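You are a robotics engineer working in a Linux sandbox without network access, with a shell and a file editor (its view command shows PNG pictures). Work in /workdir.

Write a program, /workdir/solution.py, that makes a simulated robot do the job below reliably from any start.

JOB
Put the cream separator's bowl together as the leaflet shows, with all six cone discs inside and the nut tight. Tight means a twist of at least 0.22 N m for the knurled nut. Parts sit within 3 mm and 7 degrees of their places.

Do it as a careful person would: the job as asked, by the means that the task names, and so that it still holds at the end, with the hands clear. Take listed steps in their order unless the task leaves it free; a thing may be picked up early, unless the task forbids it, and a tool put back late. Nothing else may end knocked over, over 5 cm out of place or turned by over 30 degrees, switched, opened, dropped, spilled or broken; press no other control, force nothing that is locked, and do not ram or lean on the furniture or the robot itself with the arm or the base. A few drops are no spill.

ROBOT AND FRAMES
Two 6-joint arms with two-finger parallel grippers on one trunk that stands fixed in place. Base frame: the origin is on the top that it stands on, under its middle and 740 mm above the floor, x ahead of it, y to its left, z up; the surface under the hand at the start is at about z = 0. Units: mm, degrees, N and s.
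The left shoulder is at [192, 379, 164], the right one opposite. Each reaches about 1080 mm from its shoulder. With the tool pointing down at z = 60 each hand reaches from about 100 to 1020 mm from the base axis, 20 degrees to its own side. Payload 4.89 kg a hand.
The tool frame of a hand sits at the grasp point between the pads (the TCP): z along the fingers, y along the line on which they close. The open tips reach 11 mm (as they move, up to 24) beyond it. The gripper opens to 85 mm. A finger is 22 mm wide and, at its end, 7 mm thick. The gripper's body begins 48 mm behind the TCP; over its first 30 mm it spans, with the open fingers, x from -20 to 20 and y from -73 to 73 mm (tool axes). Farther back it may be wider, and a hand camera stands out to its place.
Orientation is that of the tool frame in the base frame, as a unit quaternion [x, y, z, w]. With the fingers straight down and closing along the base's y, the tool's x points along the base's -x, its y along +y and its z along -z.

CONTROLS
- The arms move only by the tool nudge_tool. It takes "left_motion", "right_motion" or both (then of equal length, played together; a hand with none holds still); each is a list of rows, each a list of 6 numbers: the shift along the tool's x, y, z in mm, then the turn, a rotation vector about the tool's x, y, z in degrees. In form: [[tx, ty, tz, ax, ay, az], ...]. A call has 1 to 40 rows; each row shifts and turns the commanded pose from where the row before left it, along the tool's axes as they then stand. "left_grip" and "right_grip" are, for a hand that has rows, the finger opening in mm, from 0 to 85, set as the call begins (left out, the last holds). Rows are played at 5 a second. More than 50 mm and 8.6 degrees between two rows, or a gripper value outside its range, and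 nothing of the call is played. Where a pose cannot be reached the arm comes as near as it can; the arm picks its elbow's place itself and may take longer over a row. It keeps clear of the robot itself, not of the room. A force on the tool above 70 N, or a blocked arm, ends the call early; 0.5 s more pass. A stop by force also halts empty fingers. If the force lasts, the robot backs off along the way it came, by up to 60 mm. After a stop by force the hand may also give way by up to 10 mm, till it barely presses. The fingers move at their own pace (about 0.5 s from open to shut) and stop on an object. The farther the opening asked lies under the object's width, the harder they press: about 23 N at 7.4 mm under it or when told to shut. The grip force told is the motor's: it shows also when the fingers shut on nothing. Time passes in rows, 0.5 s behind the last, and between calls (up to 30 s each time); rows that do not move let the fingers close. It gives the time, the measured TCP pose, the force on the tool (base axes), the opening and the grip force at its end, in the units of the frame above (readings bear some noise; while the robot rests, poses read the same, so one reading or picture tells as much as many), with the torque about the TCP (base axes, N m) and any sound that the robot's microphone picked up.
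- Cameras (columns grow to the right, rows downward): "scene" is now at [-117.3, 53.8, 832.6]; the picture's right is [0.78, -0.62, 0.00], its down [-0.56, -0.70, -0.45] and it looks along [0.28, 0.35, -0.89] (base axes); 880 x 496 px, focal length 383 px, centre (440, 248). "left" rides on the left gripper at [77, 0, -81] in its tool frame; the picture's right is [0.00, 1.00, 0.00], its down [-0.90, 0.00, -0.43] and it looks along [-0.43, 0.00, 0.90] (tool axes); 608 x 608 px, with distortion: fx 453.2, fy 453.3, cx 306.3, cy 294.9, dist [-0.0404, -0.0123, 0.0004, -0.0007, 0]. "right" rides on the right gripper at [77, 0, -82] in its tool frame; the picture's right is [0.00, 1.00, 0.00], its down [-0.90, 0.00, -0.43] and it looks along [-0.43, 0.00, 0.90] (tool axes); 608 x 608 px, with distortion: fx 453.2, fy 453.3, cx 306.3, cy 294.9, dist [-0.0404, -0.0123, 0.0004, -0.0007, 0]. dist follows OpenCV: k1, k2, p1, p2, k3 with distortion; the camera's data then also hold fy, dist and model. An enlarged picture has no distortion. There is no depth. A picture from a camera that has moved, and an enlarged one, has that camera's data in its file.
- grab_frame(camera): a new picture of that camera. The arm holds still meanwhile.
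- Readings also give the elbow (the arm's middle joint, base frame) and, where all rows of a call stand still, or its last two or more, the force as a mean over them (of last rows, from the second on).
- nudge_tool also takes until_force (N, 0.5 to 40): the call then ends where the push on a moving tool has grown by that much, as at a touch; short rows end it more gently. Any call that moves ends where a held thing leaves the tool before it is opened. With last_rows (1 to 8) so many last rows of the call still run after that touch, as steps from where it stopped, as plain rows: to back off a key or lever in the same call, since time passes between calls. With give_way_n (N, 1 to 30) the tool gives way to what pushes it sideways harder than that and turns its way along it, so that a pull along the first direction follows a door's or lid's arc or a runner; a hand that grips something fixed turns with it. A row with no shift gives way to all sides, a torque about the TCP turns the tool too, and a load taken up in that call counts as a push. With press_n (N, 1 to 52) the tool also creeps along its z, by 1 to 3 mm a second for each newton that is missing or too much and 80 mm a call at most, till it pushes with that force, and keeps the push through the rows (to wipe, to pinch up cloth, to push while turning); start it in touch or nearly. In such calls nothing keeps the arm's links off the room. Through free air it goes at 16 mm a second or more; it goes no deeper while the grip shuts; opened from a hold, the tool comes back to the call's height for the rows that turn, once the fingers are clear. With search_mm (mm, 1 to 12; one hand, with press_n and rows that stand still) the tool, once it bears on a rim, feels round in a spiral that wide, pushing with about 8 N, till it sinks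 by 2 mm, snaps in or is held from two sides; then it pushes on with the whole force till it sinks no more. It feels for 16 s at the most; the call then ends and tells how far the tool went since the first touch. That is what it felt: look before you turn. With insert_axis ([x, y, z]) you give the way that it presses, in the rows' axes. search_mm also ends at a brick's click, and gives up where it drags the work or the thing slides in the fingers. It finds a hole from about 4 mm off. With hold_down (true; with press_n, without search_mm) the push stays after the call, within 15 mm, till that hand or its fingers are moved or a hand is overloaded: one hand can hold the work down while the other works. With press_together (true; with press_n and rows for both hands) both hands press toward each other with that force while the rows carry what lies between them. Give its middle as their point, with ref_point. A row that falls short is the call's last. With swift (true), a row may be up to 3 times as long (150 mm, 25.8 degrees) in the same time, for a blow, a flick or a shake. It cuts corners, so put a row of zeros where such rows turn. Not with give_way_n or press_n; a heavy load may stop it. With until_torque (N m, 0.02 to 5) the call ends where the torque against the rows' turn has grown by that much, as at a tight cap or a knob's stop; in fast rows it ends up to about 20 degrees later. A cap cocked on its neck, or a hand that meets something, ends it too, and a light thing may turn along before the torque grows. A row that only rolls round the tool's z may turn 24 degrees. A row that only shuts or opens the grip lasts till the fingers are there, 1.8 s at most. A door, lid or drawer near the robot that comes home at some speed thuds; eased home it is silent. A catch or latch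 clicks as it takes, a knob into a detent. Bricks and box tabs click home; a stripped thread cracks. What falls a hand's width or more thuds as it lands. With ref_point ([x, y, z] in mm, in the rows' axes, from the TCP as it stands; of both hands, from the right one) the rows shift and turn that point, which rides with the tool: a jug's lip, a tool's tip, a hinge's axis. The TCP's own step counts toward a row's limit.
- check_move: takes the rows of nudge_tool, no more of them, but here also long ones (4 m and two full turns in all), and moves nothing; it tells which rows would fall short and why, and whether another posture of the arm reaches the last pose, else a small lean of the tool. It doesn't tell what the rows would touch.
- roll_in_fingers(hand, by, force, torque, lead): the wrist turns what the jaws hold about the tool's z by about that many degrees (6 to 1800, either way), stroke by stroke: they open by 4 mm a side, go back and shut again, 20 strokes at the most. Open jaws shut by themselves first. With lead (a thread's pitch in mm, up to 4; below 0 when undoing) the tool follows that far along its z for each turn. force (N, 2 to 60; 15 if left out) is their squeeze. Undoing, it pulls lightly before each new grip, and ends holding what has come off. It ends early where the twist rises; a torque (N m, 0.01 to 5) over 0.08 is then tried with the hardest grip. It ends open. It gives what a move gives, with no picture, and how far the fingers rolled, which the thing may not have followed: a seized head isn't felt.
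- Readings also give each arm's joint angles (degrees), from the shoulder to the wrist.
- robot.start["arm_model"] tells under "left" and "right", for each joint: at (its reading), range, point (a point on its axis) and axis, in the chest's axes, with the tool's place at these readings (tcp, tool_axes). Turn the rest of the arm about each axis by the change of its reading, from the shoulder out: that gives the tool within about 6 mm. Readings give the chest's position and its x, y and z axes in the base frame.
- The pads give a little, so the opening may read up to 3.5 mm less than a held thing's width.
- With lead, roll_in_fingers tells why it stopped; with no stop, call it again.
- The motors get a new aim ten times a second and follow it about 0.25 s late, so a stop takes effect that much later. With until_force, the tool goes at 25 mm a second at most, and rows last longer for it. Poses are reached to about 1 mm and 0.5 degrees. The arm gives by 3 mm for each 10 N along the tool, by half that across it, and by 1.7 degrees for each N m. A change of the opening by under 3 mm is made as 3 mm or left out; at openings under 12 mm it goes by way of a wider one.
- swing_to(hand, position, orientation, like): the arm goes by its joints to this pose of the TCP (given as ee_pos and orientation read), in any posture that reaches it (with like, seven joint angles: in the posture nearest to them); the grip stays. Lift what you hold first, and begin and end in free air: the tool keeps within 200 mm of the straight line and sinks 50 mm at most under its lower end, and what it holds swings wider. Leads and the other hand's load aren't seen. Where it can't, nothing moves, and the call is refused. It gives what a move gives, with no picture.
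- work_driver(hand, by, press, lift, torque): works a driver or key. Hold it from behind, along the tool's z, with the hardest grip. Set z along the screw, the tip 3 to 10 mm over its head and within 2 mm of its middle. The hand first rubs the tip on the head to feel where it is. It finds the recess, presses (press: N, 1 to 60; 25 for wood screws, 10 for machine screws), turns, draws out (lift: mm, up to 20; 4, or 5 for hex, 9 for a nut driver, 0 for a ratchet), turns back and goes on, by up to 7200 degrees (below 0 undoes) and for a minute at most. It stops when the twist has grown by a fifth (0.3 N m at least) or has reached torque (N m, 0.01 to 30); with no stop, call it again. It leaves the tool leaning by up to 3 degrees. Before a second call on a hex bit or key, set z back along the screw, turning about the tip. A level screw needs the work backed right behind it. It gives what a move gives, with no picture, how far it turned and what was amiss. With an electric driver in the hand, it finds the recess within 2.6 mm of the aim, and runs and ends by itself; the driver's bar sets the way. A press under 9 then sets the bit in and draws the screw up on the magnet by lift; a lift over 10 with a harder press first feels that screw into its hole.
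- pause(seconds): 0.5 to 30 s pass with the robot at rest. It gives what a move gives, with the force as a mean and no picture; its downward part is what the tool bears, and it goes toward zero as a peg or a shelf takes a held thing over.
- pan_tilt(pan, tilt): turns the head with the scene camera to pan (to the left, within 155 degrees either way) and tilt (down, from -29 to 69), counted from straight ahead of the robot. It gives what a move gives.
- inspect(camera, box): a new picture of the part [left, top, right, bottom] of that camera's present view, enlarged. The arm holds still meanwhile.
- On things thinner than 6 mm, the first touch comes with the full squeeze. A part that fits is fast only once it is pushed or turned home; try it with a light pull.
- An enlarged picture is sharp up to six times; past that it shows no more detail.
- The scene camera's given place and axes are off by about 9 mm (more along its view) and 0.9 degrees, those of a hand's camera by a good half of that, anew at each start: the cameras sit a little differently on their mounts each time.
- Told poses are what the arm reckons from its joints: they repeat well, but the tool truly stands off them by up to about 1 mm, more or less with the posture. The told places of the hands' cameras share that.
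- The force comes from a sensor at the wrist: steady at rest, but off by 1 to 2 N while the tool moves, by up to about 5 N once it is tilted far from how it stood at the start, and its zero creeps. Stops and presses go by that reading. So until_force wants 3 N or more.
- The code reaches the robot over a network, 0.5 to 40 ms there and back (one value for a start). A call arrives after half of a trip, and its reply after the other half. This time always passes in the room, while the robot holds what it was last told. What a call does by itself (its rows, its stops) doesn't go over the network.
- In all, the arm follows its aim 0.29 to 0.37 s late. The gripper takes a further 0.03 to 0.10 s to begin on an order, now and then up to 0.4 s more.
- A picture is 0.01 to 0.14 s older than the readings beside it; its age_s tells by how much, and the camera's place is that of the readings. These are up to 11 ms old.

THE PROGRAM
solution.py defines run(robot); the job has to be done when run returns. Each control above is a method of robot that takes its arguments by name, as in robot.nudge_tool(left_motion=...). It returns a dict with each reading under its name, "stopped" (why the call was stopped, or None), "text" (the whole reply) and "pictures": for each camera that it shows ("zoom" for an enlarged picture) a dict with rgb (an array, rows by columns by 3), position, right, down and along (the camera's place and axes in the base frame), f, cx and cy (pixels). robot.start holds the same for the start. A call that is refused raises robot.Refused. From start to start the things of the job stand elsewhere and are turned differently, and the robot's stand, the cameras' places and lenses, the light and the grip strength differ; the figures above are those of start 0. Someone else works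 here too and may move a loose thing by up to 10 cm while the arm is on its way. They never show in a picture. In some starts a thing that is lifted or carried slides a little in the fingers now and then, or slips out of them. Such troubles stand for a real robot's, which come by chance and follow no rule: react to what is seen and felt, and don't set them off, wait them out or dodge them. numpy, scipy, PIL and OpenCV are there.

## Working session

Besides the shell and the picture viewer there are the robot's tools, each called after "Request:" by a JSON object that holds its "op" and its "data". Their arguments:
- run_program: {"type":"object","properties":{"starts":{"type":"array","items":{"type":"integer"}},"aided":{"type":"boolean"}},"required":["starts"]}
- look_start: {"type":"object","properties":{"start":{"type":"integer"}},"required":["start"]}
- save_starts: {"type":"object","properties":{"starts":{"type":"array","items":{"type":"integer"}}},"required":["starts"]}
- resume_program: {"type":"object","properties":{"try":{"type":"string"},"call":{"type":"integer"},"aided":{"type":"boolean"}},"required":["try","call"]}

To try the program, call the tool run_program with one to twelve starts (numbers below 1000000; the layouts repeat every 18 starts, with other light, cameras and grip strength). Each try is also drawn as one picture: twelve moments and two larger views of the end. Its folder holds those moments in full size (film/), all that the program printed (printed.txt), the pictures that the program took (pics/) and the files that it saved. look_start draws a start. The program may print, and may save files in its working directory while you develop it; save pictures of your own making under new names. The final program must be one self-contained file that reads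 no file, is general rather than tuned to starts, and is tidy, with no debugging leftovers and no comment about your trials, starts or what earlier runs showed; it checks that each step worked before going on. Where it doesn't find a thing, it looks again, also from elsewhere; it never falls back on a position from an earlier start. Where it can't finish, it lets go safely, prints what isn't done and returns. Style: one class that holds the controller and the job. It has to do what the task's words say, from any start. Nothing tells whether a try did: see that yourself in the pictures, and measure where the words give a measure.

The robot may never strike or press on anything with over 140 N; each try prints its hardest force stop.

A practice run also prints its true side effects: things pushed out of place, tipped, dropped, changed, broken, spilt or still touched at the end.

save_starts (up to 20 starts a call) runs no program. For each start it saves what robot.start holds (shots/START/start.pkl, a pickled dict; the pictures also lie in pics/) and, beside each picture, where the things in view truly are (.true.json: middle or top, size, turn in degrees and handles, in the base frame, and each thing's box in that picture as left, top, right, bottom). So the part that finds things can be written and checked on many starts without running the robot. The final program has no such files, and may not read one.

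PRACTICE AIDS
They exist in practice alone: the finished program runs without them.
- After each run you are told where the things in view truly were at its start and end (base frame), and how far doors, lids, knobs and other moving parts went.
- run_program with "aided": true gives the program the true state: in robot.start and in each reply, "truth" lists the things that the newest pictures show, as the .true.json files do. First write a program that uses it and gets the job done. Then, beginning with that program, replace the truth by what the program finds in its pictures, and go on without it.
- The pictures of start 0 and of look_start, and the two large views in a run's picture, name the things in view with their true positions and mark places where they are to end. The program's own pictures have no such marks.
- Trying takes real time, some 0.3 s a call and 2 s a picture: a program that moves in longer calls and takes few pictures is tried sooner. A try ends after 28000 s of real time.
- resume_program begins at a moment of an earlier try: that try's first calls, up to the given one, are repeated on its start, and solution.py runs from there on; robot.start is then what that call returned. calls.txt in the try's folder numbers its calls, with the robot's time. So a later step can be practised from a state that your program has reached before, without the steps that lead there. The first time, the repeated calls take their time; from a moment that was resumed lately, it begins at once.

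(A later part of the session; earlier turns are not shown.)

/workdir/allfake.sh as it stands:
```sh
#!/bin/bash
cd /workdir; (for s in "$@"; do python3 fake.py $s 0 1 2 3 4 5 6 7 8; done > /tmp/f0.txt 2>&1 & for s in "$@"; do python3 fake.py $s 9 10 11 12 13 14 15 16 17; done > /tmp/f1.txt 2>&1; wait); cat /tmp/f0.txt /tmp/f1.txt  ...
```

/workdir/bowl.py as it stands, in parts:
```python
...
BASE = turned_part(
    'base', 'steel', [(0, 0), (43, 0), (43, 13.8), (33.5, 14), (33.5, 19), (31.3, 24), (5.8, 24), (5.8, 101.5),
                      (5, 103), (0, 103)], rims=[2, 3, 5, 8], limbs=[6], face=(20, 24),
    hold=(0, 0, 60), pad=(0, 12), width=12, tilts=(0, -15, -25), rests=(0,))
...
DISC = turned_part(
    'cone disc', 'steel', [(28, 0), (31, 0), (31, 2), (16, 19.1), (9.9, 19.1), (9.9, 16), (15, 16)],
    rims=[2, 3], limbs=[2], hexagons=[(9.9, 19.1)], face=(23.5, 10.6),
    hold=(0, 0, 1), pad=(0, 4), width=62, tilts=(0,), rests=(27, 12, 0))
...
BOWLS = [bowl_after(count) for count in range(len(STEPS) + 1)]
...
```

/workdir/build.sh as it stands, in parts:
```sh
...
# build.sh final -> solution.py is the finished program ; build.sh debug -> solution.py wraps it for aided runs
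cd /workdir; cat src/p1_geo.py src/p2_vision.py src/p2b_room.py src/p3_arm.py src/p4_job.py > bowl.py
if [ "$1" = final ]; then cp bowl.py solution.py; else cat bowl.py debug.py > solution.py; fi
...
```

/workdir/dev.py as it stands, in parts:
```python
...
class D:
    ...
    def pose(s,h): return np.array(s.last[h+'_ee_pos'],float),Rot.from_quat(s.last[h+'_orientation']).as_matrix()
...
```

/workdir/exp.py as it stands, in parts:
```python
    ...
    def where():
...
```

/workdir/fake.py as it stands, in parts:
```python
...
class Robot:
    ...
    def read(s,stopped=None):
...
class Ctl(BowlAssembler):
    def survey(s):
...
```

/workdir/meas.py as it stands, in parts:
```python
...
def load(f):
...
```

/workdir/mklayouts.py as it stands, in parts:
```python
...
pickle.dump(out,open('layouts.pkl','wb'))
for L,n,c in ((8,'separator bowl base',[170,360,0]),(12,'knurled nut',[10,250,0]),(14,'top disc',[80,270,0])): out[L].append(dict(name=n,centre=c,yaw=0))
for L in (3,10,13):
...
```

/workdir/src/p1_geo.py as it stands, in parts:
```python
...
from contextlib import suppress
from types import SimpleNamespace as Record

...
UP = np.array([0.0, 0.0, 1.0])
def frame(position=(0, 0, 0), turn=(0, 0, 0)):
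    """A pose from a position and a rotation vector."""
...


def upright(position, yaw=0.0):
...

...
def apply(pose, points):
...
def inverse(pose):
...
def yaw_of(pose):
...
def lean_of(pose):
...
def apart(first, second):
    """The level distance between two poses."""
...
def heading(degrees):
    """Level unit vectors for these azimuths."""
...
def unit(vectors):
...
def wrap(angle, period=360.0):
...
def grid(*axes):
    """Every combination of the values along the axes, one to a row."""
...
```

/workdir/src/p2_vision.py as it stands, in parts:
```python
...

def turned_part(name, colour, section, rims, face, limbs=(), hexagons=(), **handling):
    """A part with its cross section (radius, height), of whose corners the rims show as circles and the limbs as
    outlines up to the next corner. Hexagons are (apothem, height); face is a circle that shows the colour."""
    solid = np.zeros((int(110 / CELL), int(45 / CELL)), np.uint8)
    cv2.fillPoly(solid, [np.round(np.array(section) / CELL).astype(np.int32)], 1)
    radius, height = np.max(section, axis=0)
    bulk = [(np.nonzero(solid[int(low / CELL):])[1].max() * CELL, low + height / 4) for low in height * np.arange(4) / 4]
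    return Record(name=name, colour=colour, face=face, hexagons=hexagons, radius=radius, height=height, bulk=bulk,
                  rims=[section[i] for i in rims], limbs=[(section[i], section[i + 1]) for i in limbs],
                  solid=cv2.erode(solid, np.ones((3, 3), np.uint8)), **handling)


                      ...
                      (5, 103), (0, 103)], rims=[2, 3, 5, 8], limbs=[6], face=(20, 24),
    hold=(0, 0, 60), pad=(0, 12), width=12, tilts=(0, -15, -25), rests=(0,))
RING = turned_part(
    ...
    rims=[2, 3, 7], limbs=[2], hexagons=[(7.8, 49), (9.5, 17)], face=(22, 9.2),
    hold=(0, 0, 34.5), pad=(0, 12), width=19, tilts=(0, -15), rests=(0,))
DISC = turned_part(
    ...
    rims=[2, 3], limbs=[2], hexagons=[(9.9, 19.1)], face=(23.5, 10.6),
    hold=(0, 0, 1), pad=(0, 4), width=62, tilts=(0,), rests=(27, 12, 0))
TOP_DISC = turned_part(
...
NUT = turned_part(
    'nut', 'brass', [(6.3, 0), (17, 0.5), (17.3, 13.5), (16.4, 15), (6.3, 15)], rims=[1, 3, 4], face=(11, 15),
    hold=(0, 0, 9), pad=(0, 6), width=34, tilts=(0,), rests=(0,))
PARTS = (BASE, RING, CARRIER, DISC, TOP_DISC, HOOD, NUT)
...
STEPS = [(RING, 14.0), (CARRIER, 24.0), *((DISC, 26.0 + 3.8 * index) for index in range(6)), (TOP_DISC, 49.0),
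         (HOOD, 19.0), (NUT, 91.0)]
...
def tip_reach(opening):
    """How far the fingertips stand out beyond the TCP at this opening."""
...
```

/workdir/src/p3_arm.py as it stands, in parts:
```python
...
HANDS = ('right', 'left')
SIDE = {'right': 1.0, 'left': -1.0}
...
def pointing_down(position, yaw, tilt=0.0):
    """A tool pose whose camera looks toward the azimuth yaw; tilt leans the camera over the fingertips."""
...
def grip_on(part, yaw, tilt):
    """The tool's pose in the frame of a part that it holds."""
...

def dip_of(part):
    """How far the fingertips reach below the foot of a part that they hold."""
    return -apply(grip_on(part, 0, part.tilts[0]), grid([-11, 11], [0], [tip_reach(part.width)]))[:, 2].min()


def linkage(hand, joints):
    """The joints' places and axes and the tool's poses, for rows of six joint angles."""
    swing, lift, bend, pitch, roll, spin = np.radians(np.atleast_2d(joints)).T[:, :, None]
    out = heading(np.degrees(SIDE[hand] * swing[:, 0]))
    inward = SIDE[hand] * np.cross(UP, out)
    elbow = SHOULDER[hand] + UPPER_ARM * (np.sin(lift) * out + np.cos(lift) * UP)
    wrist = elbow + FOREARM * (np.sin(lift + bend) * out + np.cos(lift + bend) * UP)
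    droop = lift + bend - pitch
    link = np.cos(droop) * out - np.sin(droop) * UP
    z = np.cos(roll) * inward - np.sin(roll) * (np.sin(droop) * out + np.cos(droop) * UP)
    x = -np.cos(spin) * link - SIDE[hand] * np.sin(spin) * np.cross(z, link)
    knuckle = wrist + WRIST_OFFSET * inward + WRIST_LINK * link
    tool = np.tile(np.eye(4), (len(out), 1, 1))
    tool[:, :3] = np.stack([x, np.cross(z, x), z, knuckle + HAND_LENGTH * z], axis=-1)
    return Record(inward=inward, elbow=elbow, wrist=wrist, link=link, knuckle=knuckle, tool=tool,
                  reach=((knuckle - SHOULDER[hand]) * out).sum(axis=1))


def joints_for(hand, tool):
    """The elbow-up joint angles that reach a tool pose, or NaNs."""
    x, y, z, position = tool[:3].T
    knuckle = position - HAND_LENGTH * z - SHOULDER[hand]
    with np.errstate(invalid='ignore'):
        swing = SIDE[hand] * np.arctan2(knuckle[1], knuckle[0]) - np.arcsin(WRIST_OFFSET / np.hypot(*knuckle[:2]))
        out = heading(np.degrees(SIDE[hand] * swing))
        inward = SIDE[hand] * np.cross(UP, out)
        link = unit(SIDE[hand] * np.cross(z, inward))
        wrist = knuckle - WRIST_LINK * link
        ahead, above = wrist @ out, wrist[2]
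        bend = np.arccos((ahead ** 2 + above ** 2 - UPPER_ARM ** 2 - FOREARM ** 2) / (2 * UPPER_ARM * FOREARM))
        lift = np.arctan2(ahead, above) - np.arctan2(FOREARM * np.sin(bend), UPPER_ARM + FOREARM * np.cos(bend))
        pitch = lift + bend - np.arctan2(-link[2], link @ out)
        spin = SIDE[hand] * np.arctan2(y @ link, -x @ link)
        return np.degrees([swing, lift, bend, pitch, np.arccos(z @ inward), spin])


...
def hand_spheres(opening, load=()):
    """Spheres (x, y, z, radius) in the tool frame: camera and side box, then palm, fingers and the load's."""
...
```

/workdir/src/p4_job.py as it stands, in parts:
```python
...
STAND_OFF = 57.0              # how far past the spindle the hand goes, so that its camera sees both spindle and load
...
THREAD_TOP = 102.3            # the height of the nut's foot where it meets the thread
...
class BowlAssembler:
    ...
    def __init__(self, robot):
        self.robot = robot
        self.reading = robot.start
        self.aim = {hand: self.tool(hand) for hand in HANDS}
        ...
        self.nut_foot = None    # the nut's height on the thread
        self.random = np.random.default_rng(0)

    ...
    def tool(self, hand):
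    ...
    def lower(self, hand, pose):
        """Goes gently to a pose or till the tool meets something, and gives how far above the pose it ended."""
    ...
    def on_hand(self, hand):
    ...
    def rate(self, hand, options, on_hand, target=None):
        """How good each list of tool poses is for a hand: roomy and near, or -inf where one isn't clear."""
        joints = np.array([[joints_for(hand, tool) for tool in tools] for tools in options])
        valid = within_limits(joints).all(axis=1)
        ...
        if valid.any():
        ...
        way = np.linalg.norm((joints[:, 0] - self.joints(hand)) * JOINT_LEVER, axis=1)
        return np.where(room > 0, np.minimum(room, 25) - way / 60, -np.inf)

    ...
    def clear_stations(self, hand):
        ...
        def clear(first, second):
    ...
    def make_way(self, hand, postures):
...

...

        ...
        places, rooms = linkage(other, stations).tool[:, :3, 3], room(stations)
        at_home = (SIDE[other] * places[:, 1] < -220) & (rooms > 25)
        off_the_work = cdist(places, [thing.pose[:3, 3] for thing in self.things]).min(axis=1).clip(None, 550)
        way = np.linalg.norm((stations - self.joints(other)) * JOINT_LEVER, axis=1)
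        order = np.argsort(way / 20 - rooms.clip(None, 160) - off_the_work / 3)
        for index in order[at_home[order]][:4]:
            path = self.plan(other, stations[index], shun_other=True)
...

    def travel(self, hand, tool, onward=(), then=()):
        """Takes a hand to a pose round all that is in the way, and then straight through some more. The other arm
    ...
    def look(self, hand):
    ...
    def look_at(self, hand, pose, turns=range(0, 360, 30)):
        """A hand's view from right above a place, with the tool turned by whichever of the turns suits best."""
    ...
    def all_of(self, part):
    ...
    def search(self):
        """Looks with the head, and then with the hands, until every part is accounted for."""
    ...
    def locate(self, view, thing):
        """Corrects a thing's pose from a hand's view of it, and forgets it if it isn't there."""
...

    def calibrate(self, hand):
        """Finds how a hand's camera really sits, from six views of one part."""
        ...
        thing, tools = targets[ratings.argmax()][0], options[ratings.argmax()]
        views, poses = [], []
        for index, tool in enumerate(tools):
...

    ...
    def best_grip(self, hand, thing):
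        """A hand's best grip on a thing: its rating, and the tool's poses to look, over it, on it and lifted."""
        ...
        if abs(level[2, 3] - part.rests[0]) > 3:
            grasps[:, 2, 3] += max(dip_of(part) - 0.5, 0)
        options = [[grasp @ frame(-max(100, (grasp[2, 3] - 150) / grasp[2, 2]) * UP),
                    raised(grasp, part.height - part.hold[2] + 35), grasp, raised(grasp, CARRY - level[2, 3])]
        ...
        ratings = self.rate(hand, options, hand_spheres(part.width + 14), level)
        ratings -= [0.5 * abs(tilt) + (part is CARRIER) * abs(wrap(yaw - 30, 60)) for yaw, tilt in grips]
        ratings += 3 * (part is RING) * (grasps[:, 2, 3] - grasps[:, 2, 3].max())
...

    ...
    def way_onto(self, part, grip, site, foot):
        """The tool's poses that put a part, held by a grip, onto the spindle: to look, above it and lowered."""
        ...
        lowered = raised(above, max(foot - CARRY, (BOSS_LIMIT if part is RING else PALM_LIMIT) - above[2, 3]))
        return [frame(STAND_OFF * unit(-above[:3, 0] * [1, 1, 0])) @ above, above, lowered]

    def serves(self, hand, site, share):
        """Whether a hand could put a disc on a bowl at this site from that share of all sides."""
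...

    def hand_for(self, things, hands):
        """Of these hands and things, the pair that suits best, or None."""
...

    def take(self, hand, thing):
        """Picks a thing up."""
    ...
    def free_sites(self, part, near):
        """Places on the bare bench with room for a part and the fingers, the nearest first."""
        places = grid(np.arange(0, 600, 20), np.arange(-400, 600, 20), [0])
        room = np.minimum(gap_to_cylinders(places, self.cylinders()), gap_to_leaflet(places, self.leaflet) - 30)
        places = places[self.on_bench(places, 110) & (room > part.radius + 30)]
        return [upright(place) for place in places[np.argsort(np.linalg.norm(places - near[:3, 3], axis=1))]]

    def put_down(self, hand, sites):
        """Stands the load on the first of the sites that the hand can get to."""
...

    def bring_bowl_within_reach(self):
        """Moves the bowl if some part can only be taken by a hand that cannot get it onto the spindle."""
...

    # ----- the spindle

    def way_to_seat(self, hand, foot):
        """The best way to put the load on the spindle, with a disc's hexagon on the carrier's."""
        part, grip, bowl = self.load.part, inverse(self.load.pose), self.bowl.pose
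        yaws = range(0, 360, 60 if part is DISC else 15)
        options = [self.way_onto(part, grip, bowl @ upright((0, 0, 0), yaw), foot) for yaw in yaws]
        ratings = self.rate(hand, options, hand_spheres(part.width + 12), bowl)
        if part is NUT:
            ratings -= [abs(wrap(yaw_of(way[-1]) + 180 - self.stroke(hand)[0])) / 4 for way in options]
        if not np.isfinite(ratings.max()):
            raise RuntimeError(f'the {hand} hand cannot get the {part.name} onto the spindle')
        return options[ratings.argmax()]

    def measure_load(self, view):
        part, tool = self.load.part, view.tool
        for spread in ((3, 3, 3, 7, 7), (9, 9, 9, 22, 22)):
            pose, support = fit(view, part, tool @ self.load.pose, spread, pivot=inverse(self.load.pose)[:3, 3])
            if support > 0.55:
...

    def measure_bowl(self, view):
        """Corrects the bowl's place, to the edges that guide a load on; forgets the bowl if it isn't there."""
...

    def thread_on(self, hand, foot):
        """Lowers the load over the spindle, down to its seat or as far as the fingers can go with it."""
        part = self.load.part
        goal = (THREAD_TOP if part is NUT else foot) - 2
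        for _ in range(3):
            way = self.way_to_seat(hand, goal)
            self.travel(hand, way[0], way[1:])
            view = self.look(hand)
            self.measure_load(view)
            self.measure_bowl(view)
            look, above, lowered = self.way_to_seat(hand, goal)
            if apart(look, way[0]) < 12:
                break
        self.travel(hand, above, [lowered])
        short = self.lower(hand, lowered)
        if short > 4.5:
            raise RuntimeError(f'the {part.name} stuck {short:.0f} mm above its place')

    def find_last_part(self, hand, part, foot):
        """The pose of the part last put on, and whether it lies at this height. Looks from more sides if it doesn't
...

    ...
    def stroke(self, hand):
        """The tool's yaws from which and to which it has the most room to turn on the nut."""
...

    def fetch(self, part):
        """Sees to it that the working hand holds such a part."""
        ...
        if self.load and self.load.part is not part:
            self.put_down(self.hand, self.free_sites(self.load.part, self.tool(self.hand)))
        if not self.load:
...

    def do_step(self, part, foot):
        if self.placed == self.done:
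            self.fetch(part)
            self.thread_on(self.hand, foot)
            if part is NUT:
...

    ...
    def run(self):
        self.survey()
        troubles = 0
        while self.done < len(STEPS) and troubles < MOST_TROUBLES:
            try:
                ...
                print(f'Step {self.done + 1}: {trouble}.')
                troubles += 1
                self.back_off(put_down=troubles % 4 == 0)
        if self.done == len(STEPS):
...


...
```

```bash
cd /workdir && V=1 python3 fake.py 0 0 | head -42 | cut -c1-160; echo; V=1 python3 fake.py 0 14 | grep -B12 -m1 "no clear" | cut -c1-160; echo;  V=1 python3 fake.py 0 1 | grep -B8 -m1 "no clear" | cut -c1-160
```

```text
PLAN right False [42.  9. 83. 92. 90. 42.] [  55.   35.   40.   75.   90. -112.] 2
    r 25 [371. 249. 367.] [  55.   35.   40.   75.   90. -112.] 85.0
PLAN left False [-74. -12. 106.  94.  90. -74.] [-41. -30. 104.  74.  90.  69.] 2
    l 23 [349. 491. 399.] [-41. -30. 104.  74.  90.  69.] 85.0
TAKE left sealing ring [247. 120.  14.]
PLAN left False [-41. -30. 104.  74.  90.  69.] [-32. -33. 139. 106.  90. -92.] 2
    l 31 [337. 435. 170.] [-32. -33. 139. 106.  90. -92.] 22.0
PLAN left False [-32. -33. 139. 106.  90. -92.] [ -46.  -40.  128.   88.   90. -106.] 2
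    l 6 [309. 484. 260.] [ -46.  -40.  128.   88.   90. -106.] 22.0
PLAN left False [ -46.  -40.  128.   88.   90. -106.] [-43. -29. 124.  95.  90. -13.] 2
    l 16 [358. 512. 260.] [-43. -29. 124.  95.  90. -13.] 22.0
PLAN left False [-43. -29. 124.  95.  90. -13.] [-46. -38. 141. 103.  90. -16.] 2
    l 5 [309. 484. 170.] [-46. -38. 141. 103.  90. -16.] 22.0
PLAN left False [-46. -38. 141. 103.  90. -16.] [-60. -41. 142. 101.  90.  60.] 2
    l 16 [280. 533. 170.] [-60. -41. 142. 101.  90.  60.] 22.0
PLAN left False [-60. -41. 142. 101.  90.  60.] [-46. -40. 128.  88.  90.  74.] 2
    l 6 [309. 484. 260.] [-46. -40. 128.  88.  90.  74.] 22.0
PLAN left False [-46. -40. 128.  88.  90.  74.] [-14. -13. 133.  81.  66.  27.] 2
Step 1: no clear way for the left hand.
    l 2 [309. 484. 260.] [-46. -40. 128.  88.  90.  74.] 22.0
TAKE left sealing ring [247. 120.  14.]
PLAN left False [-46. -40. 128.  88.  90.  74.] [-14. -13. 133.  81.  66.  27.] 2
Step 1: no clear way for the left hand.
    l 2 [309. 484. 260.] [-46. -40. 128.  88.  90.  74.] 22.0
TAKE left sealing ring [247. 120.  14.]
PLAN left False [-46. -40. 128.  88.  90.  74.] [-14. -13. 133.  81.  66.  27.] 2
Step 1: no clear way for the left hand.
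    l 2 [309. 484. 260.] [-46. -40. 128.  88.  90.  74.] 22.0
TAKE left sealing ring [247. 120.  14.]
PLAN left False [-46. -40. 128.  88.  90.  74.] [-14. -13. 133.  81.  66.  27.] 2
Step 1: no clear way for the left hand.
    l 2 [309. 484. 260.] [-46. -40. 128.  88.  90.  74.] 22.0
TAKE left sealing ring [247. 120.  14.]
PLAN left False [-46. -40. 128.  88.  90.  74.] [-14. -13. 133.  81.  66.  27.] 2
Step 1: no clear way for the left hand.
    l 2 [309. 484. 260.] [-46. -40. 128.  88.  90.  74.] 22.0
TAKE left sealing ring [247. 120.  14.]
PLAN left False [-46. -40. 128.  88.  90.  74.] [-14. -13. 133.  81.  66.  27.] 2
Step 1: no clear way for the left hand.
    l 2 [309. 484. 260.] [-46. -40. 128.  88.  90.  74.] 22.0
TAKE left sealing ring [247. 120.  14.]
PLAN left False [-46. -40. 128.  88.  90.  74.] [-14. -13. 133.  81.  66.  27.] 2

    r 7 [345. 382. 142.] [61. 55. 38. 93. 90. 66.] 62
PLAN right False [61. 55. 38. 93. 90. 66.] [ 60.  40.  66. 106.  90. -10.] 2
    r 15 [319. 294. 142.] [ 60.  40.  66. 106.  90. -10.] 62
PLAN right False [ 60.  40.  66. 106.  90. -10.] [ 59.  32.  79. 111.  90. -11.] 2
    r 4 [300. 240. 142.] [ 59.  32.  79. 111.  90. -11.] 62
    r 2 [300. 240.  58.] [ 59.  37.  85. 121.  90. -11.] 62
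    r 2 [300. 240.  58.] [ 59.  37.  85. 121.  90. -11.] 74.0
    r 4 [300. 240. 190.] [ 59.  30.  75. 105.  90. -11.] 74.0
PLAN right False [ 59.  30.  75. 105.  90. -11.] [ 59.  30.  75. 105.  90. -11.] 2
    r 2 [300. 240. 190.] [ 59.  30.  75. 105.  90. -11.] 74.0
TAKE left cone disc [413. 314.  27.]
PLAN left False [128. -12.  30.  18.  90.  -0.] [ 60.  10. 106. 116.  90. -60.] 3
Step 4: no clear way for the left hand.

PLAN left False [ 16. -22. 131. 109.  90.  31.] [ -6. -14. 132. 118.  90.  -8.] 2
    l 7 [416. 321. 150.] [ -6. -14. 132. 118.  90.  -8.] 76.0
PLAN left False [ -6. -14. 132. 118.  90.  -8.] [ -5. -14. 132. 118.  90.  -7.] 2
    l 5 [413. 314.  96.] [ -5.  -8. 137. 129.  90.  -7.] 76.0
    l 2 [413. 314.  43.] [ -5.  -1. 141. 141.  90.  -7.] 76.0
    l 2 [413. 314.  43.] [ -5.  -1. 141. 141.  90.  -7.] 62
    l 7 [413. 314. 142.] [ -5. -13. 133. 120.  90.  -7.] 62
PLAN left False [ -5. -13. 133. 120.  90.  -7.] [ 17.  -9. 130. 121.  90.  -3.] 2
Step 3: no clear way for the left hand.Traceback (most recent call last):
  File "/workdir/fake.py", line 133, in <module>
    print(f'== L{L} seed{seed} done {c.done} sim {R.t:.0f} calls {R.calls} cpu {time.time()-t0:.0f}',' '.join(c.log),R.events,flush=True)
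    ~~~~~^^^^^^^^^^^^^^^^^^^^^^^^^^^^^^^^^^^^^^^^^^^^^^^^^^^^^^^^^^^^^^^^^^^^^^^^^^^^^^^^^^^^^^^^^^^^^^^^^^^^^^^^^^^^^^^^^^^^^^^^^^^^^^^^
BrokenPipeError: [Errno 32] Broken pipe
Exception ignored on flushing sys.stdout:
BrokenPipeError: [Errno 32] Broken pipe
Traceback (most recent call last):
  File "/workdir/fake.py", line 133, in <module>
    print(f'== L{L} seed{seed} done {c.done} sim {R.t:.0f} calls {R.calls} cpu {time.time()-t0:.0f}',' '.join(c.log),R.events,flush=True)
    ~~~~~^^^^^^^^^^^^^^^^^^^^^^^^^^^^^^^^^^^^^^^^^^^^^^^^^^^^^^^^^^^^^^^^^^^^^^^^^^^^^^^^^^^^^^^^^^^^^^^^^^^^^^^^^^^^^^^^^^^^^^^^^^^^^^^^
BrokenPipeError: [Errno 32] Broken pipe
```

```bash
cd /workdir && cat > /tmp/d.py <<'EOF'
import sys;sys.argv=['x'];exec(open('/workdir/fake.py').read().split("if __name__")[0])
for L in range(18):
    R=Robot(L,0);R.err=np.zeros(3);c=R.ctl=Ctl(R);c.log=[];c.survey()
    c.things=[Record(part=BOWLS[0] if o.part is BASE else o.part,pose=o.pose,score=1) for o in R.obj]
    out=[]
    for h in HANDS:
        st=c.clear_stations(h);pl=linkage(h,st).tool[:,:3,3];home=SIDE[h]*pl[:,1]<-220
        out.append((h,len(c.stations[h]),len(st),int(home.sum()),int((home&(pl[:,2]>450)).sum())))
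    print(L,out,[(round(np.degrees(np.arctan2(s.normal[1],s.normal[0]))),round(s.offset),bool(s.wall)) for s in c.sides],c.leaflet[:2,3])
EOF
python3 /tmp/d.py
```

```text
0 [('right', 438, 157, 0, 0), ('left', 444, 268, 98, 37)] [(44, 1178, True), (134, 328, False), (-136, 322, False), (-45, 542, True)] [514.  49.]
1 [('right', 438, 148, 0, 0), ('left', 444, 274, 94, 37)] [(46, 1119, True), (136, 322, False), (-135, 328, False), (-44, 542, True)] [563. 149.]
2 [('right', 438, 258, 41, 0), ('left', 444, 315, 92, 37)] [(90, 768, False), (180, 48, False), (-90, 694, True), (0, 839, True)] [610.  64.]
3 [('right', 438, 300, 80, 37), ('left', 444, 298, 74, 37)] [(90, 582, False), (180, 58, False), (-90, 570, False), (0, 788, True)] [593. 137.]
4 [('right', 438, 158, 0, 0), ('left', 444, 221, 45, 29)] [(45, 1128, True), (135, 325, False), (-135, 325, False), (-45, 539, True)] [545.  75.]
5 [('right', 438, 171, 3, 0), ('left', 444, 287, 96, 37)] [(45, 1138, True), (135, 325, False), (-135, 325, False), (-45, 572, True)] [510.  38.]
6 [('right', 438, 165, 0, 0), ('left', 444, 275, 98, 37)] [(44, 1122, True), (134, 328, False), (-136, 322, False), (-45, 550, True)] [523.  28.]
7 [('right', 438, 170, 3, 0), ('left', 444, 281, 94, 37)] [(45, 1138, True), (135, 325, False), (-135, 325, False), (-45, 567, True)] [511.  23.]
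8 [('right', 438, 152, 0, 0), ('left', 444, 233, 66, 29)] [(46, 1067, True), (136, 322, False), (-135, 328, False), (-44, 536, True)] [542. 121.]
9 [('right', 438, 176, 3, 0), ('left', 444, 289, 96, 37)] [(46, 1172, True), (136, 316, False), (-134, 333, False), (-44, 565, True)] [572.  87.]
10 [('right', 438, 296, 73, 37), ('left', 444, 269, 56, 7)] [(1, 809, True), (91, 769, True), (-179, 53, False), (-89, 491, False)] [584. 122.]
11 [('right', 438, 173, 3, 0), ('left', 444, 287, 95, 37)] [(48, 1134, True), (138, 314, False), (-132, 339, False), (-43, 566, True)] [581. 121.]
12 [('right', 438, 152, 0, 0), ('left', 444, 265, 96, 37)] [(44, 1111, True), (134, 328, False), (-136, 322, False), (-45, 539, True)] [495.  46.]
13 [('right', 438, 316, 80, 37), ('left', 444, 321, 78, 25)] [(0, 784, True), (90, 872, True), (180, 72, False), (-90, 552, False)] [564. 281.]
14 [('right', 438, 156, 0, 0), ('left', 444, 272, 92, 37)] [(46, 1115, True), (136, 322, False), (-135, 328, False), (-44, 542, True)] [559. 140.]
15 [('right', 438, 169, 2, 0), ('left', 444, 277, 96, 37)] [(48, 1095, True), (138, 310, False), (-132, 339, False), (-43, 553, True)] [564. 104.]
16 [('right', 438, 175, 3, 0), ('left', 444, 284, 88, 31)] [(47, 1155, True), (137, 313, False), (-133, 336, False), (-43, 583, True)] [521.  65.]
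17 [('right', 438, 161, 0, 0), ('left', 444, 238, 65, 31)] [(44, 1078, True), (134, 328, False), (-136, 322, False), (-45, 556, True)] [445. -38.]
```

```bash
cd /workdir && python3 - <<'EOF'
p='src/p4_job.py';s=open(p).read()
def rep(a,b,cnt=1):
    global s
    assert s.count(a)>=1,a
    s=s.replace(a,b) if cnt==0 else s.replace(a,b,cnt)
rep("""        at_home = (SIDE[other] * places[:, 1] < -220) & (rooms > 25)
""","")
rep("""        order = np.argsort(way / 20 - rooms.clip(None, 160) - off_the_work / 3)
        for index in order[at_home[order]][:4]:""","""        from_home = np.maximum(SIDE[other] * places[:, 1], -250)
        order = np.argsort(way / 20 + from_home - rooms.clip(None, 160) - off_the_work / 3)
        for index in order[rooms[order] > 25][:4]:""")
open(p,'w').write(s)
EOF
./allfake.sh 0
```

```text
1 == L0 seed0 done 11 sim 411 calls 247 cpu 6 ? ? L:seal L:disc L:c L:c L:c L:c L:c L:c L:top L:hood L:nut []
1 == L1 seed0 done 11 sim 374 calls 240 cpu 6 ? L:seal L:disc L:c L:c L:c L:c L:c L:c L:top L:hood L:nut []
1 == L2 seed0 done 11 sim 365 calls 241 cpu 9 ? R:seal R:disc R:c R:c R:c R:c R:c R:c R:top R:hood R:nut []
12 Step 8: neither hand can get at the c disc.
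1 == L3 seed0 done 7 sim 236 calls 150 cpu 12 ? R:seal R:disc R:c R:c R:c R:c L:c []
1 == L4 seed0 done 11 sim 448 calls 266 cpu 12 ? ? R:base [142. 313.]->[200. -80.] R:seal R:disc R:c R:c L:c L:c L:c L:c L:top L:hood L:nut []
1 == L5 seed0 done 11 sim 421 calls 264 cpu 9 ? R:base [339. 219.]->[280. 240.] R:seal R:disc R:c R:c L:c L:c L:c L:c R:top R:hood R:nut ['JUMP[147. -30.  94.  64.  90.   3.][-209.  -30.   93.   62.   90.    2.]']
12 Step 1: the hood is no longer where it was seen.
1 == L6 seed0 done 0 sim 81 calls 65 cpu 12 ? ? ? R:seal R:seal R:seal R:seal R:seal R:seal R:seal R:seal R:seal R:seal R:seal R:seal []
12 Step 11: neither hand can get at the nut.
1 == L7 seed0 done 10 sim 302 calls 191 cpu 11 ? R:seal R:disc R:c R:c L:c L:c L:c L:c L:top L:hood []
12 Step 1: the base stands where neither hand can take it.
1 == L8 seed0 done 0 sim 23 calls 22 cpu 3 ? []
1 == L9 seed0 done 11 sim 406 calls 256 cpu 9 ? R:seal R:disc R:c R:c L:c L:c L:c L:c L:top L:hood L:nut []
1 == L10 seed0 done 11 sim 378 calls 244 cpu 9 ? R:seal R:disc R:c R:c R:c R:c R:c R:c R:top R:hood R:nut []
1 == L11 seed0 done 11 sim 390 calls 250 cpu 8 R:seal R:disc R:c R:c L:c L:c L:c L:c L:top L:hood R:nut []
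1 == L12 seed0 done 11 sim 387 calls 247 cpu 8 L:seal L:disc L:c L:c L:c L:c L:c L:c L:top L:hood R:nut []
12 Step 1: the disc carrier is no longer where it was seen.
1 == L13 seed0 done 0 sim 59 calls 60 cpu 13 ? R:seal R:seal R:seal R:seal R:seal R:seal R:seal R:seal R:seal R:seal R:seal R:seal []
1 == L14 seed0 done 11 sim 444 calls 271 cpu 10 ? ? R:base [312. 233.]->[300. 240.] R:seal R:disc R:c L:c L:c L:c L:c L:c R:top R:hood R:nut []
1 == L15 seed0 done 11 sim 408 calls 250 cpu 10 ? R:seal L:disc L:c L:c L:c L:c L:c L:c L:top L:hood R:nut []
1 == L16 seed0 done 11 sim 476 calls 280 cpu 11 ? ? ? ? R:base [233. 417.]->[100. 160.] R:seal R:disc R:c L:c L:c L:c L:c L:c L:top L:hood R:nut ['JUMP[148. -31.  95.  64.  90.  -2.][-208.  -31.   94.   63.   90.   -1.]']
12 Step 1: no clear way for the right hand.
1 == L17 seed0 done 0 sim 142 calls 92 cpu 50 ? ? ? R:base [157. 283.]->[  60. -160.] R:seal [180. 107.]->[140. 240.] R:seal [150. 278.]->[140. 280.] R:seal [162. 312.]->[180. 300.] []
```

```bash
cd /workdir && sed -i 's/return np.degrees(\[swing, lift, bend, pitch, np.arccos(z @ inward), spin\])/return np.degrees([wrap(swing, 2 * np.pi), lift, bend, pitch, np.arccos(z @ inward), spin])/' src/p3_arm.py && sed -i 's/\[170,360,0\]/[200,370,0]/' mklayouts.py && python3 mklayouts.py >/dev/null; V=1 python3 fake.py 0 13 2>&1| grep -B6 -m2 "no longer" | cut -c1-160; echo; V=1 python3 fake.py 0 17 2>&1 | grep -B22 -m1 "no clear" | cut -c1-160
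cat > /tmp/d.py <<'EOF'
import sys;sys.argv=['x'];exec(open('/workdir/fake.py').read().split("if __name__")[0])
for L in (14,17):
    R=Robot(L,0);R.err=np.zeros(3);c=R.ctl=Ctl(R);c.log=[];c.survey()
    c.things=[Record(part=BOWLS[0] if o.part is BASE else o.part,pose=o.pose,score=1) for o in R.obj if o.part is not BASE]
    print(L,c.leaflet[:2,3],yaw_of(c.leaflet))
    for y in range(400,-241,-40):
        row=[]
        for x in range(40,420,40):
            s=upright((x,y,0));v=[]
            for h in HANDS:
                o=[c.way_onto(DISC,grip_on(DISC,yaw,0),s,0) for yaw in range(0,360,20)]
                v.append(min(9,int(10*np.isfinite(c.rate(h,o,hand_spheres(76),s)).mean())))
            row.append(f'{v[0]}{v[1]}')
        print('%4d'%y,' '.join(row))
EOF
python3 /tmp/d.py > /tmp/o.txt; paste <(head -18 /tmp/o.txt) <(tail -18 /tmp/o.txt)
```

```text
PLAN left False [-73.  -9. 109. 100.  90. -73.] [ -53.  -34.  116.   82.   90. -106.] 2
    l 9 [319. 539. 326.] [ -53.  -34.  116.   82.   90. -106.] 85.0
TAKE right sealing ring [356. -18.  14.]
PLAN right False [ 32.  12.  88. 100.  90.  32.] [ 45.  18.  96. 114.  90.  75.] 2
    r 6 [383.  92. 170.] [ 45.  18.  96. 114.  90.  75.] 22.0
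Step 1: the disc carrier is no longer where it was seen.
    r 2 [383.  92. 190.] [ 45.  17.  94. 111.  90.  75.] 22.0
TAKE right sealing ring [356. -18.  14.]
PLAN right False [ 45.  17.  94. 111.  90.  75.] [ 45.  18.  96. 114.  90.  75.] 2
    r 2 [383.  92. 170.] [ 45.  18.  96. 114.  90.  75.] 22.0
Step 1: the disc carrier is no longer where it was seen.

    r 16 [157. 283. 173.] [ 71.  31.  75. 107.  90.  61.] 26.0
PLAN right False [ 71.  31.  75. 107.  90.  61.] [ 71.  31.  75. 107.  90.  61.] 2
    r 4 [157. 283. 151.] [ 71.  32.  77. 109.  90.  61.] 26.0
    r 2 [157. 283.  73.] [ 71.  37.  82. 119.  90.  61.] 26.0
    r 2 [157. 283.  73.] [ 71.  37.  82. 119.  90.  61.] 12
    r 7 [157. 283. 199.] [ 71.  30.  73. 103.  90.  61.] 12
PLAN right False [ 71.  30.  73. 103.  90.  61.] [ 59. -39. 137.  98.  90.  69.] 2
    r 21 [  60. -160.  199.] [ 59. -39. 137.  98.  90.  69.] 12
PLAN right False [ 59. -39. 137.  98.  90.  69.] [ 59. -39. 137.  98.  90.  69.] 2
    r 2 [  60. -160.  199.] [ 59. -39. 137.  98.  90.  69.] 12
    r 3 [  60. -160.   73.] [ 59. -28. 153. 125.  90.  69.] 12
    r 2 [  60. -160.   73.] [ 59. -28. 153. 125.  90.  69.] 24.0
    r 4 [  60. -160.  190.] [ 59. -38. 138. 100.  90.  69.] 24.0
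TAKE right sealing ring [212.  85.  14.]
PLAN right False [ 59. -38. 138. 100.  90.  69.] [65. 55. 37. 47. 93. -3.] 2
    r 30 [218. 214. 150.] [65. 55. 37. 47. 93. -3.] 22.0
PLAN right False [65. 55. 37. 47. 93. -3.] [65. 55. 37. 47. 93. -3.] 2
    r 6 [180. 107.  75.] [65. 40. 76. 71. 94. -4.] 22.0
    r 1 [180. 107.  37.] [65. 43. 77. 75. 94. -4.] 22.0
    r 2 [180. 107.  37.] [65. 43. 77. 75. 94. -4.] 8
    r 7 [180. 107. 149.] [65. 36. 71. 62. 94. -4.] 8
PLAN right False [65. 36. 71. 62. 94. -4.] [100.   0. 122.  84. 117. -30.] None
Step 1: no clear way for the right hand.
14 [559. 140.] -130.71375653207352	17 [445. -38.] -139.26091999793306
 400 00 00 00 00 00 20 60 22 13 02	 400 00 00 00 00 00 30 30 02 12 24
 360 00 00 00 00 00 50 70 22 33 22	 360 00 00 00 00 00 80 40 33 12 33
 320 00 00 00 00 30 90 90 66 22 05	 320 00 00 00 00 30 90 20 44 22 23
 280 00 00 00 30 90 90 99 99 06 04	 280 00 00 00 30 90 90 99 33 43 43
 240 60 60 70 80 90 98 98 08 08 09	 240 60 60 70 80 60 65 55 76 34 05
 200 70 90 90 80 99 99 99 09 09 00	 200 70 90 90 80 77 99 66 99 09 09
 160 09 79 89 99 99 98 09 09 02 00	 160 09 79 89 99 99 77 99 09 09 08
 120 06 79 89 99 99 99 09 07 00 00	 120 06 79 89 99 99 09 09 08 08 00
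  80 00 22 99 98 99 99 78 00 00 00	  80 00 22 99 98 09 09 09 07 00 00
  40 00 00 77 99 87 66 12 00 00 00	  40 00 00 77 09 08 09 05 00 00 00
   0 00 00 55 66 21 11 00 00 00 00	   0 00 00 02 04 08 01 00 00 00 00
 -40 00 00 77 44 00 99 00 00 00 00	 -40 00 00 00 01 00 00 00 00 00 00
 -80 00 22 99 56 12 11 32 12 00 00	 -80 00 11 00 00 00 00 00 00 00 00
-120 50 97 98 99 66 55 57 37 00 00	-120 50 54 22 00 00 00 00 00 00 00
-160 70 97 98 99 99 89 60 00 00 00	-160 70 97 77 00 00 00 00 00 00 00
-200 07 09 09 08 99 80 50 00 00 00	-200 07 09 08 02 00 00 00 00 00 00
-240 06 06 07 08 09 79 40 00 00 00	-240 06 06 07 00 00 00 00 00 00 00
```

```bash
cd /workdir && python3 - <<'EOF'
p='src/p2_vision.py';s=open(p).read()
def rep(a,b,cnt=1):
    global s
    assert s.count(a)>=1,a
    s=s.replace(a,b) if cnt==0 else s.replace(a,b,cnt)
rep(" tilts=(0, -15, -25), rests=(0,))",")")
rep(", tilts=(0, -15), rests=(0,))",")",0)
rep(", tilts=(0,), rests=(0,))",")",0)
rep(" tilts=(0,), rests=(27"," rests=(27")
rep("width=12,)","width=12)")
rep("def turned_part(name, colour, section, rims, face, limbs=(), hexagons=(), **handling):","def turned_part(name, colour, section, rims, face, limbs=(), hexagons=(), tilts=(0, -15, -25), rests=(0,), **grip):")
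rep("solid=cv2.erode(solid, np.ones((3, 3), np.uint8)), **handling)","solid=cv2.erode(solid, np.ones((3, 3), np.uint8)), tilts=tilts, rests=rests, **grip)")
open(p,'w').write(s)

p='src/p3_arm.py';s=open(p).read()
a=s.index("def dip_of(");b=s.index("def linkage(")
s=s[:a]+'''def tilt_of(tool):
    """How far a tool leans its camera over the fingertips."""
    return np.degrees(np.arcsin(tool[2, 0]))


def lowest_tip(tool, opening):
    """The height of the fingertips' lowest corner."""
    return apply(tool, grid([-11, 11], [0], [tip_reach(opening)]))[:, 2].min()


'''+s[b:]
open(p,'w').write(s)

p='src/p4_job.py';s=open(p).read()
rep("        self.random = np","        self.troubles = 0       # how often the present step has gone wrong\n        self.random = np")
rep('''        """How good each list of tool poses is for a hand: roomy and near, or -inf where one isn't clear."""''',
'''        """How good each list of tool poses is for a hand: roomy and near, or -inf where one isn't clear.
        After repeated trouble the ratings are shuffled a little, so that other ways get their turn."""''')
rep("        return np.where(room > 0, np.minimum(room, 25) - way / 60, -np.inf)","""        shuffle = np.random.default_rng(self.troubles).uniform(-20, 20, len(options)) * (self.troubles > 1)
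        return np.where(room > 0, np.minimum(room, 25) - way / 60 + shuffle, -np.inf)""")
a=s.index("    def calibrate(");b=s.index("        views, poses = [], []")
s=s[:a]+'''    def best_tour(self, hand, things):
        """The one of these things that a hand can best look at from three sides, and its poses for that."""
        stances = ((-90, 170, 57), (-90, 260, 0), (0, 260, 57), (0, 170, 0), (90, 170, 57), (90, 260, 0))
        targets = [(thing, yaw) for thing in things for yaw in range(0, 360, 30)]
        options = [[pointing_down(thing.pose[:3, 3] + ahead * heading(yaw + turn) + height * UP, yaw + turn)
                    for turn, height, ahead in stances] for thing, yaw in targets]
        ratings = self.rate(hand, options, self.on_hand(hand))
        if not np.isfinite(ratings.max()):
            raise RuntimeError(f'the {hand} hand has no room to calibrate its camera')
        return targets[ratings.argmax()][0], options[ratings.argmax()]

    def calibrate(self, hand):
        """Finds how a hand's camera really sits, from six views of one part."""
        thing = self.best_tour(hand, [thing for thing in self.things if thing.pose[2, 3] < 9])[0]
        self.locate(self.look_at(hand, thing.pose), thing)
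        tools = self.best_tour(hand, [thing])[1]
'''+s[b:]
rep("""            grasps[:, 2, 3] += max(dip_of(part) - 0.5, 0)
""","""            grasps[:, 2, 3] += [max(level[2, 3] - 0.5 - lowest_tip(grasp, part.width), 0) for grasp in grasps]
""")
rep("        ratings -= [0.5 * abs(tilt) + (part","        ratings -= [(1 + (part is NUT)) * abs(tilt - part.tilts[0]) + (part")
rep("        return [frame(STAND_OFF * unit(-above[:3, 0] * [1, 1, 0])) @ above, above, lowered]",
"        return [frame((STAND_OFF + tilt_of(above)) * unit(-above[:3, 0] * [1, 1, 0])) @ above, above, lowered]")
a=s.index("    def serves(");b=s.index("    def hand_for(")
s=s[:a]+'''    def access(self, hand, site):
        """The share of all sides from which a hand could put a disc on a bowl at this site."""
        options = [self.way_onto(DISC, grip_on(DISC, yaw, 0), site, 0) for yaw in range(0, 360, 20)]
        return np.isfinite(self.rate(hand, options, hand_spheres(76), site)).mean()

    def serving_hands(self):
        return [hand for hand in HANDS if self.access(hand, self.bowl.pose) > 0.3]

'''+s[b:]
rep("places = grid(np.arange(0, 600, 20), np.arange(-400, 600, 20), [0])","places = grid(np.arange(60, 460, 20), np.arange(-260, 460, 20), [0])")
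rep("(room > part.radius + 30)]","(room > part.radius + 20)]")
a=s.index("    def bring_bowl_within_reach(");b=s.index("    # ----- the spindle")
s=s[:a]+'''    def set_aside(self):
        """Puts the load down where it can be worked with: the bowl where both hands get to its spindle, and a part
        where a hand that gets to the spindle can take it well."""
        part, here = self.load.part, self.tool(self.hand)
        sites = self.free_sites(part, here)
        if part is BOWLS[self.placed]:
            def merit(site):
                return min(0.7, *(self.access(hand, site) for hand in HANDS)) - apart(site, here) / 800
            sites = sorted(sites[:160], key=merit, reverse=True)
        elif self.bowl:
            hands = self.serving_hands()
            sites = chain((site for site in sites
                           if any(self.best_grip(hand, Record(part=part, pose=site))[0] > 0 for hand in hands)), sites)
        self.put_down(self.hand, sites)

    def bring_bowl_within_reach(self):
        """Moves the bowl if no hand gets to its spindle, or not the hand that some disc needs."""
        hands = self.serving_hands()
        if hands and all(self.hand_for([disc], hands) or not self.hand_for([disc], HANDS) for disc in self.all_of(DISC)):
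            return
        choice = self.hand_for([self.bowl], HANDS)
        if choice and self.bowl_moves < 4:
            self.take(*choice)
            self.bowl_moves += 1
            self.set_aside()

'''+s[b:]
rep("        self.troubles = 0 ","        self.bowl_moves = 0\n        self.troubles = 0 ")
a=s.index("    def way_to_seat(");b=s.index("    def measure_load(")
s=s[:a]+'''    def way_to_seat(self, hand, foot):
        """The best way to put the load on the spindle, or None. A disc's hexagon goes on the carrier's, and the nut
        has to be held straight, from where there is room to turn it."""
        part, grip, bowl = self.load.part, inverse(self.load.pose), self.bowl.pose
        yaws = range(0, 360, 60 if part is DISC else 15)
        foot = (THREAD_TOP if part is NUT else foot) - 2
        options = [self.way_onto(part, grip, bowl @ upright((0, 0, 0), yaw), foot) for yaw in yaws]
        ratings = self.rate(hand, options, hand_spheres(part.width + 12), bowl)
        if not np.isfinite(ratings.max()) or part is NUT and lean_of(grip) < 173:
            return None
        if part is NUT:
            first = self.stroke(hand)[0]
            ratings -= [abs(wrap(yaw_of(way[-1]) + 180 - first)) / 4 for way in options]
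        return options[ratings.argmax()]

'''+s[b:]
a=s.index("    def thread_on(");b=s.index("    def find_last_part(")
s=s[:a]+'''    def thread_on(self, hand, foot):
        """Lowers the load over the spindle, down to its seat or as far as the fingers can go with it."""
        part, way = self.load.part, self.way_to_seat(hand, foot)
        for _ in range(3):
            self.travel(hand, way[0], way[1:])
            view = self.look(hand)
            self.measure_load(view)
            self.measure_bowl(view)
            way = self.way_to_seat(hand, foot)
            if way is None:
                raise RuntimeError(f'the {part.name} cannot be got onto the spindle as it is held')
            if apart(view.tool, way[0]) < 12:
                break
        self.travel(hand, way[1], way[2:])
        short = self.lower(hand, way[2])
        if short > 4.5:
            raise RuntimeError(f'the {part.name} stuck {short:.0f} mm above its place')

'''+s[b:]
a=s.index("    def fetch(");b=s.index("    def do_step(")
s=s[:a]+'''    def fetch(self, part, foot):
        """Sees to it that the working hand holds such a part, and so that it can put it on the spindle."""
        for _ in range(3):
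            if self.load and self.load.part is BOWLS[self.placed]:
                self.set_aside()
            self.search()
            if not self.load:
                self.bring_bowl_within_reach()
                things = self.all_of(part)
                choice = self.hand_for(things, self.serving_hands()) or self.hand_for(things, HANDS)
                if choice is None:
                    raise RuntimeError(f'neither hand can get at the {part.name}')
                self.take(*choice)
            if self.way_to_seat(self.hand, foot):
                return
            self.set_aside()
        raise RuntimeError(f'neither hand can get the {part.name} onto the spindle')

'''+s[b:]
rep("            self.fetch(part)\n","            self.fetch(part, foot)\n")
rep("                self.put_down(self.hand, self.free_sites(self.load.part, self.tool(self.hand)))","                self.set_aside()")
rep("        troubles = 0\n        while self.done < len(STEPS) and troubles < MOST","        while self.done < len(STEPS) and self.troubles < MOST")
rep("                troubles = 0","                self.troubles = 0")
rep("                troubles += 1","                self.troubles += 1")
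rep("put_down=troubles % 4","put_down=self.troubles % 4")
open(p,'w').write(s)
p='src/p1_geo.py';s=open(p).read()
rep("from types import","from itertools import chain\nfrom types import")
open(p,'w').write(s)
EOF
./allfake.sh 0
```

```text
1 == L0 seed0 done 11 sim 415 calls 249 cpu 9 ? ? L:seal L:disc L:c L:c L:c L:c L:c L:c L:top L:hood L:nut []
1 == L1 seed0 done 11 sim 379 calls 242 cpu 9 ? L:seal L:disc L:c L:c L:c L:c L:c L:c L:top L:hood L:nut []
1 == L2 seed0 done 11 sim 374 calls 243 cpu 13 ? R:seal R:disc R:c R:c R:c R:c R:c R:c R:top R:hood R:nut []
12 Step 11: neither hand can get the nut onto the spindle.
1 == L3 seed0 done 10 sim 776 calls 614 cpu 33 ? R:seal R:disc R:c R:c R:c R:c R:c R:c R:top R:hood R:nut [ 84. 108.]->[ 80. 100.] R:nut [ 83. 104.]->[ 80. 100.] R:nut [ 83. 104.]->[ 80. 100.] R:nut [ 83. 104.]->[ 80. 100.] R:nut [ 83. 104.]->[ 80. 100.] R:nut
1 == L4 seed0 done 11 sim 462 calls 272 cpu 16 ? ? R:base [142. 313.]->[220. -20.] R:seal R:disc R:c R:c R:c R:c L:c L:c L:top L:hood L:nut []
1 Step 9: the left hand cannot get at the top disc.
1 == L5 seed0 done 11 sim 401 calls 258 cpu 13 ? L:seal L:disc L:c L:c L:c L:c L:c L:c L:top R:top R:hood R:nut []
2 Step 11: neither hand can get the nut onto the spindle.
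1 == L6 seed0 done 11 sim 554 calls 341 cpu 16 ? ? ? R:seal R:disc R:c R:c R:c R:c L:c L:c L:top L:hood L:nut [ 10. 174.]->[ 60. 200.] L:nut [ 61. 195.]->[ 60. 200.] L:nut [ 61. 195.]->[ 60. 200.] L:nut [ 61. 195.]->[ 60. 200.] L:nut [ 61. 195.]->[ 60. 200.] L
1 == L7 seed0 done 11 sim 466 calls 273 cpu 13 ? R:seal R:disc R:c R:c R:c R:c L:c L:c L:top L:hood L:nut [23. 92.]->[ 60. 100.] L:nut []
1 == L8 seed0 done 11 sim 452 calls 272 cpu 15 ? R:base [200. 370.]->[100. 120.] R:seal R:disc R:c R:c R:c L:c L:c L:c L:top L:hood L:nut []
1 Step 7: the right hand cannot get at the c disc.
1 == L9 seed0 done 11 sim 436 calls 262 cpu 13 ? R:seal R:disc R:c R:c R:c R:c R:c L:c L:c L:top L:hood L:nut []
1 == L10 seed0 done 11 sim 380 calls 245 cpu 12 ? R:seal R:disc R:c R:c R:c R:c R:c R:c R:top R:hood R:nut []
1 == L11 seed0 done 11 sim 424 calls 255 cpu 12 R:seal R:disc R:c R:c R:c R:c L:c L:c L:top L:hood R:nut []
1 == L12 seed0 done 11 sim 400 calls 253 cpu 11 L:seal L:disc L:c L:c L:c L:c L:c L:c L:top L:hood R:nut []
4 Step 1: the bowl is no longer where it was seen.
8 Step 1: the base is nowhere to be seen.
1 == L13 seed0 done 0 sim 552 calls 299 cpu 31 ? R:seal [253.  36.]->[180. 120.] ? ? ? ? ? ? ? ? ? ? ? ? ? ? ? ? ? ? ? ? ? ? ? ? ? ? ? ? ? ? ? ? ? ? ? ? ? ? ? ? ? ? ? ? ? ? ? ? ? ? ? ? ? ? ? ? ? ? ? ? ? ? ? ? ? ? ? ? ? ? ? ? []
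1 == L14 seed0 done 11 sim 433 calls 260 cpu 12 ? ? L:seal L:disc L:c L:c L:c L:c L:c L:c L:top L:hood L:nut [ 19. 251.]->[ 60. 140.] L:nut []
1 == L15 seed0 done 11 sim 413 calls 254 cpu 14 ? R:seal L:disc L:c L:c L:c L:c L:c L:c L:top L:hood R:nut []
1 == L16 seed0 done 11 sim 503 calls 286 cpu 16 ? ? ? ? R:base [233. 417.]->[120. 180.] R:seal R:disc R:c R:c R:c R:c L:c L:c L:top L:hood R:nut []
12 Step 11: neither hand can get the nut onto the spindle.
1 == L17 seed0 done 10 sim 876 calls 665 cpu 36 ? ? ? R:base [157. 283.]->[  80. -160.] R:seal [180. 107.]->[140. 240.] R:seal R:disc R:c R:c R:c R:c R:c [440. 478.]->[240. 440.] R:c R:c [507. 413.]->[240. 440.] R:c R:top R:hood R:nut [-22. 111.]->[ 60. 120.] 
```

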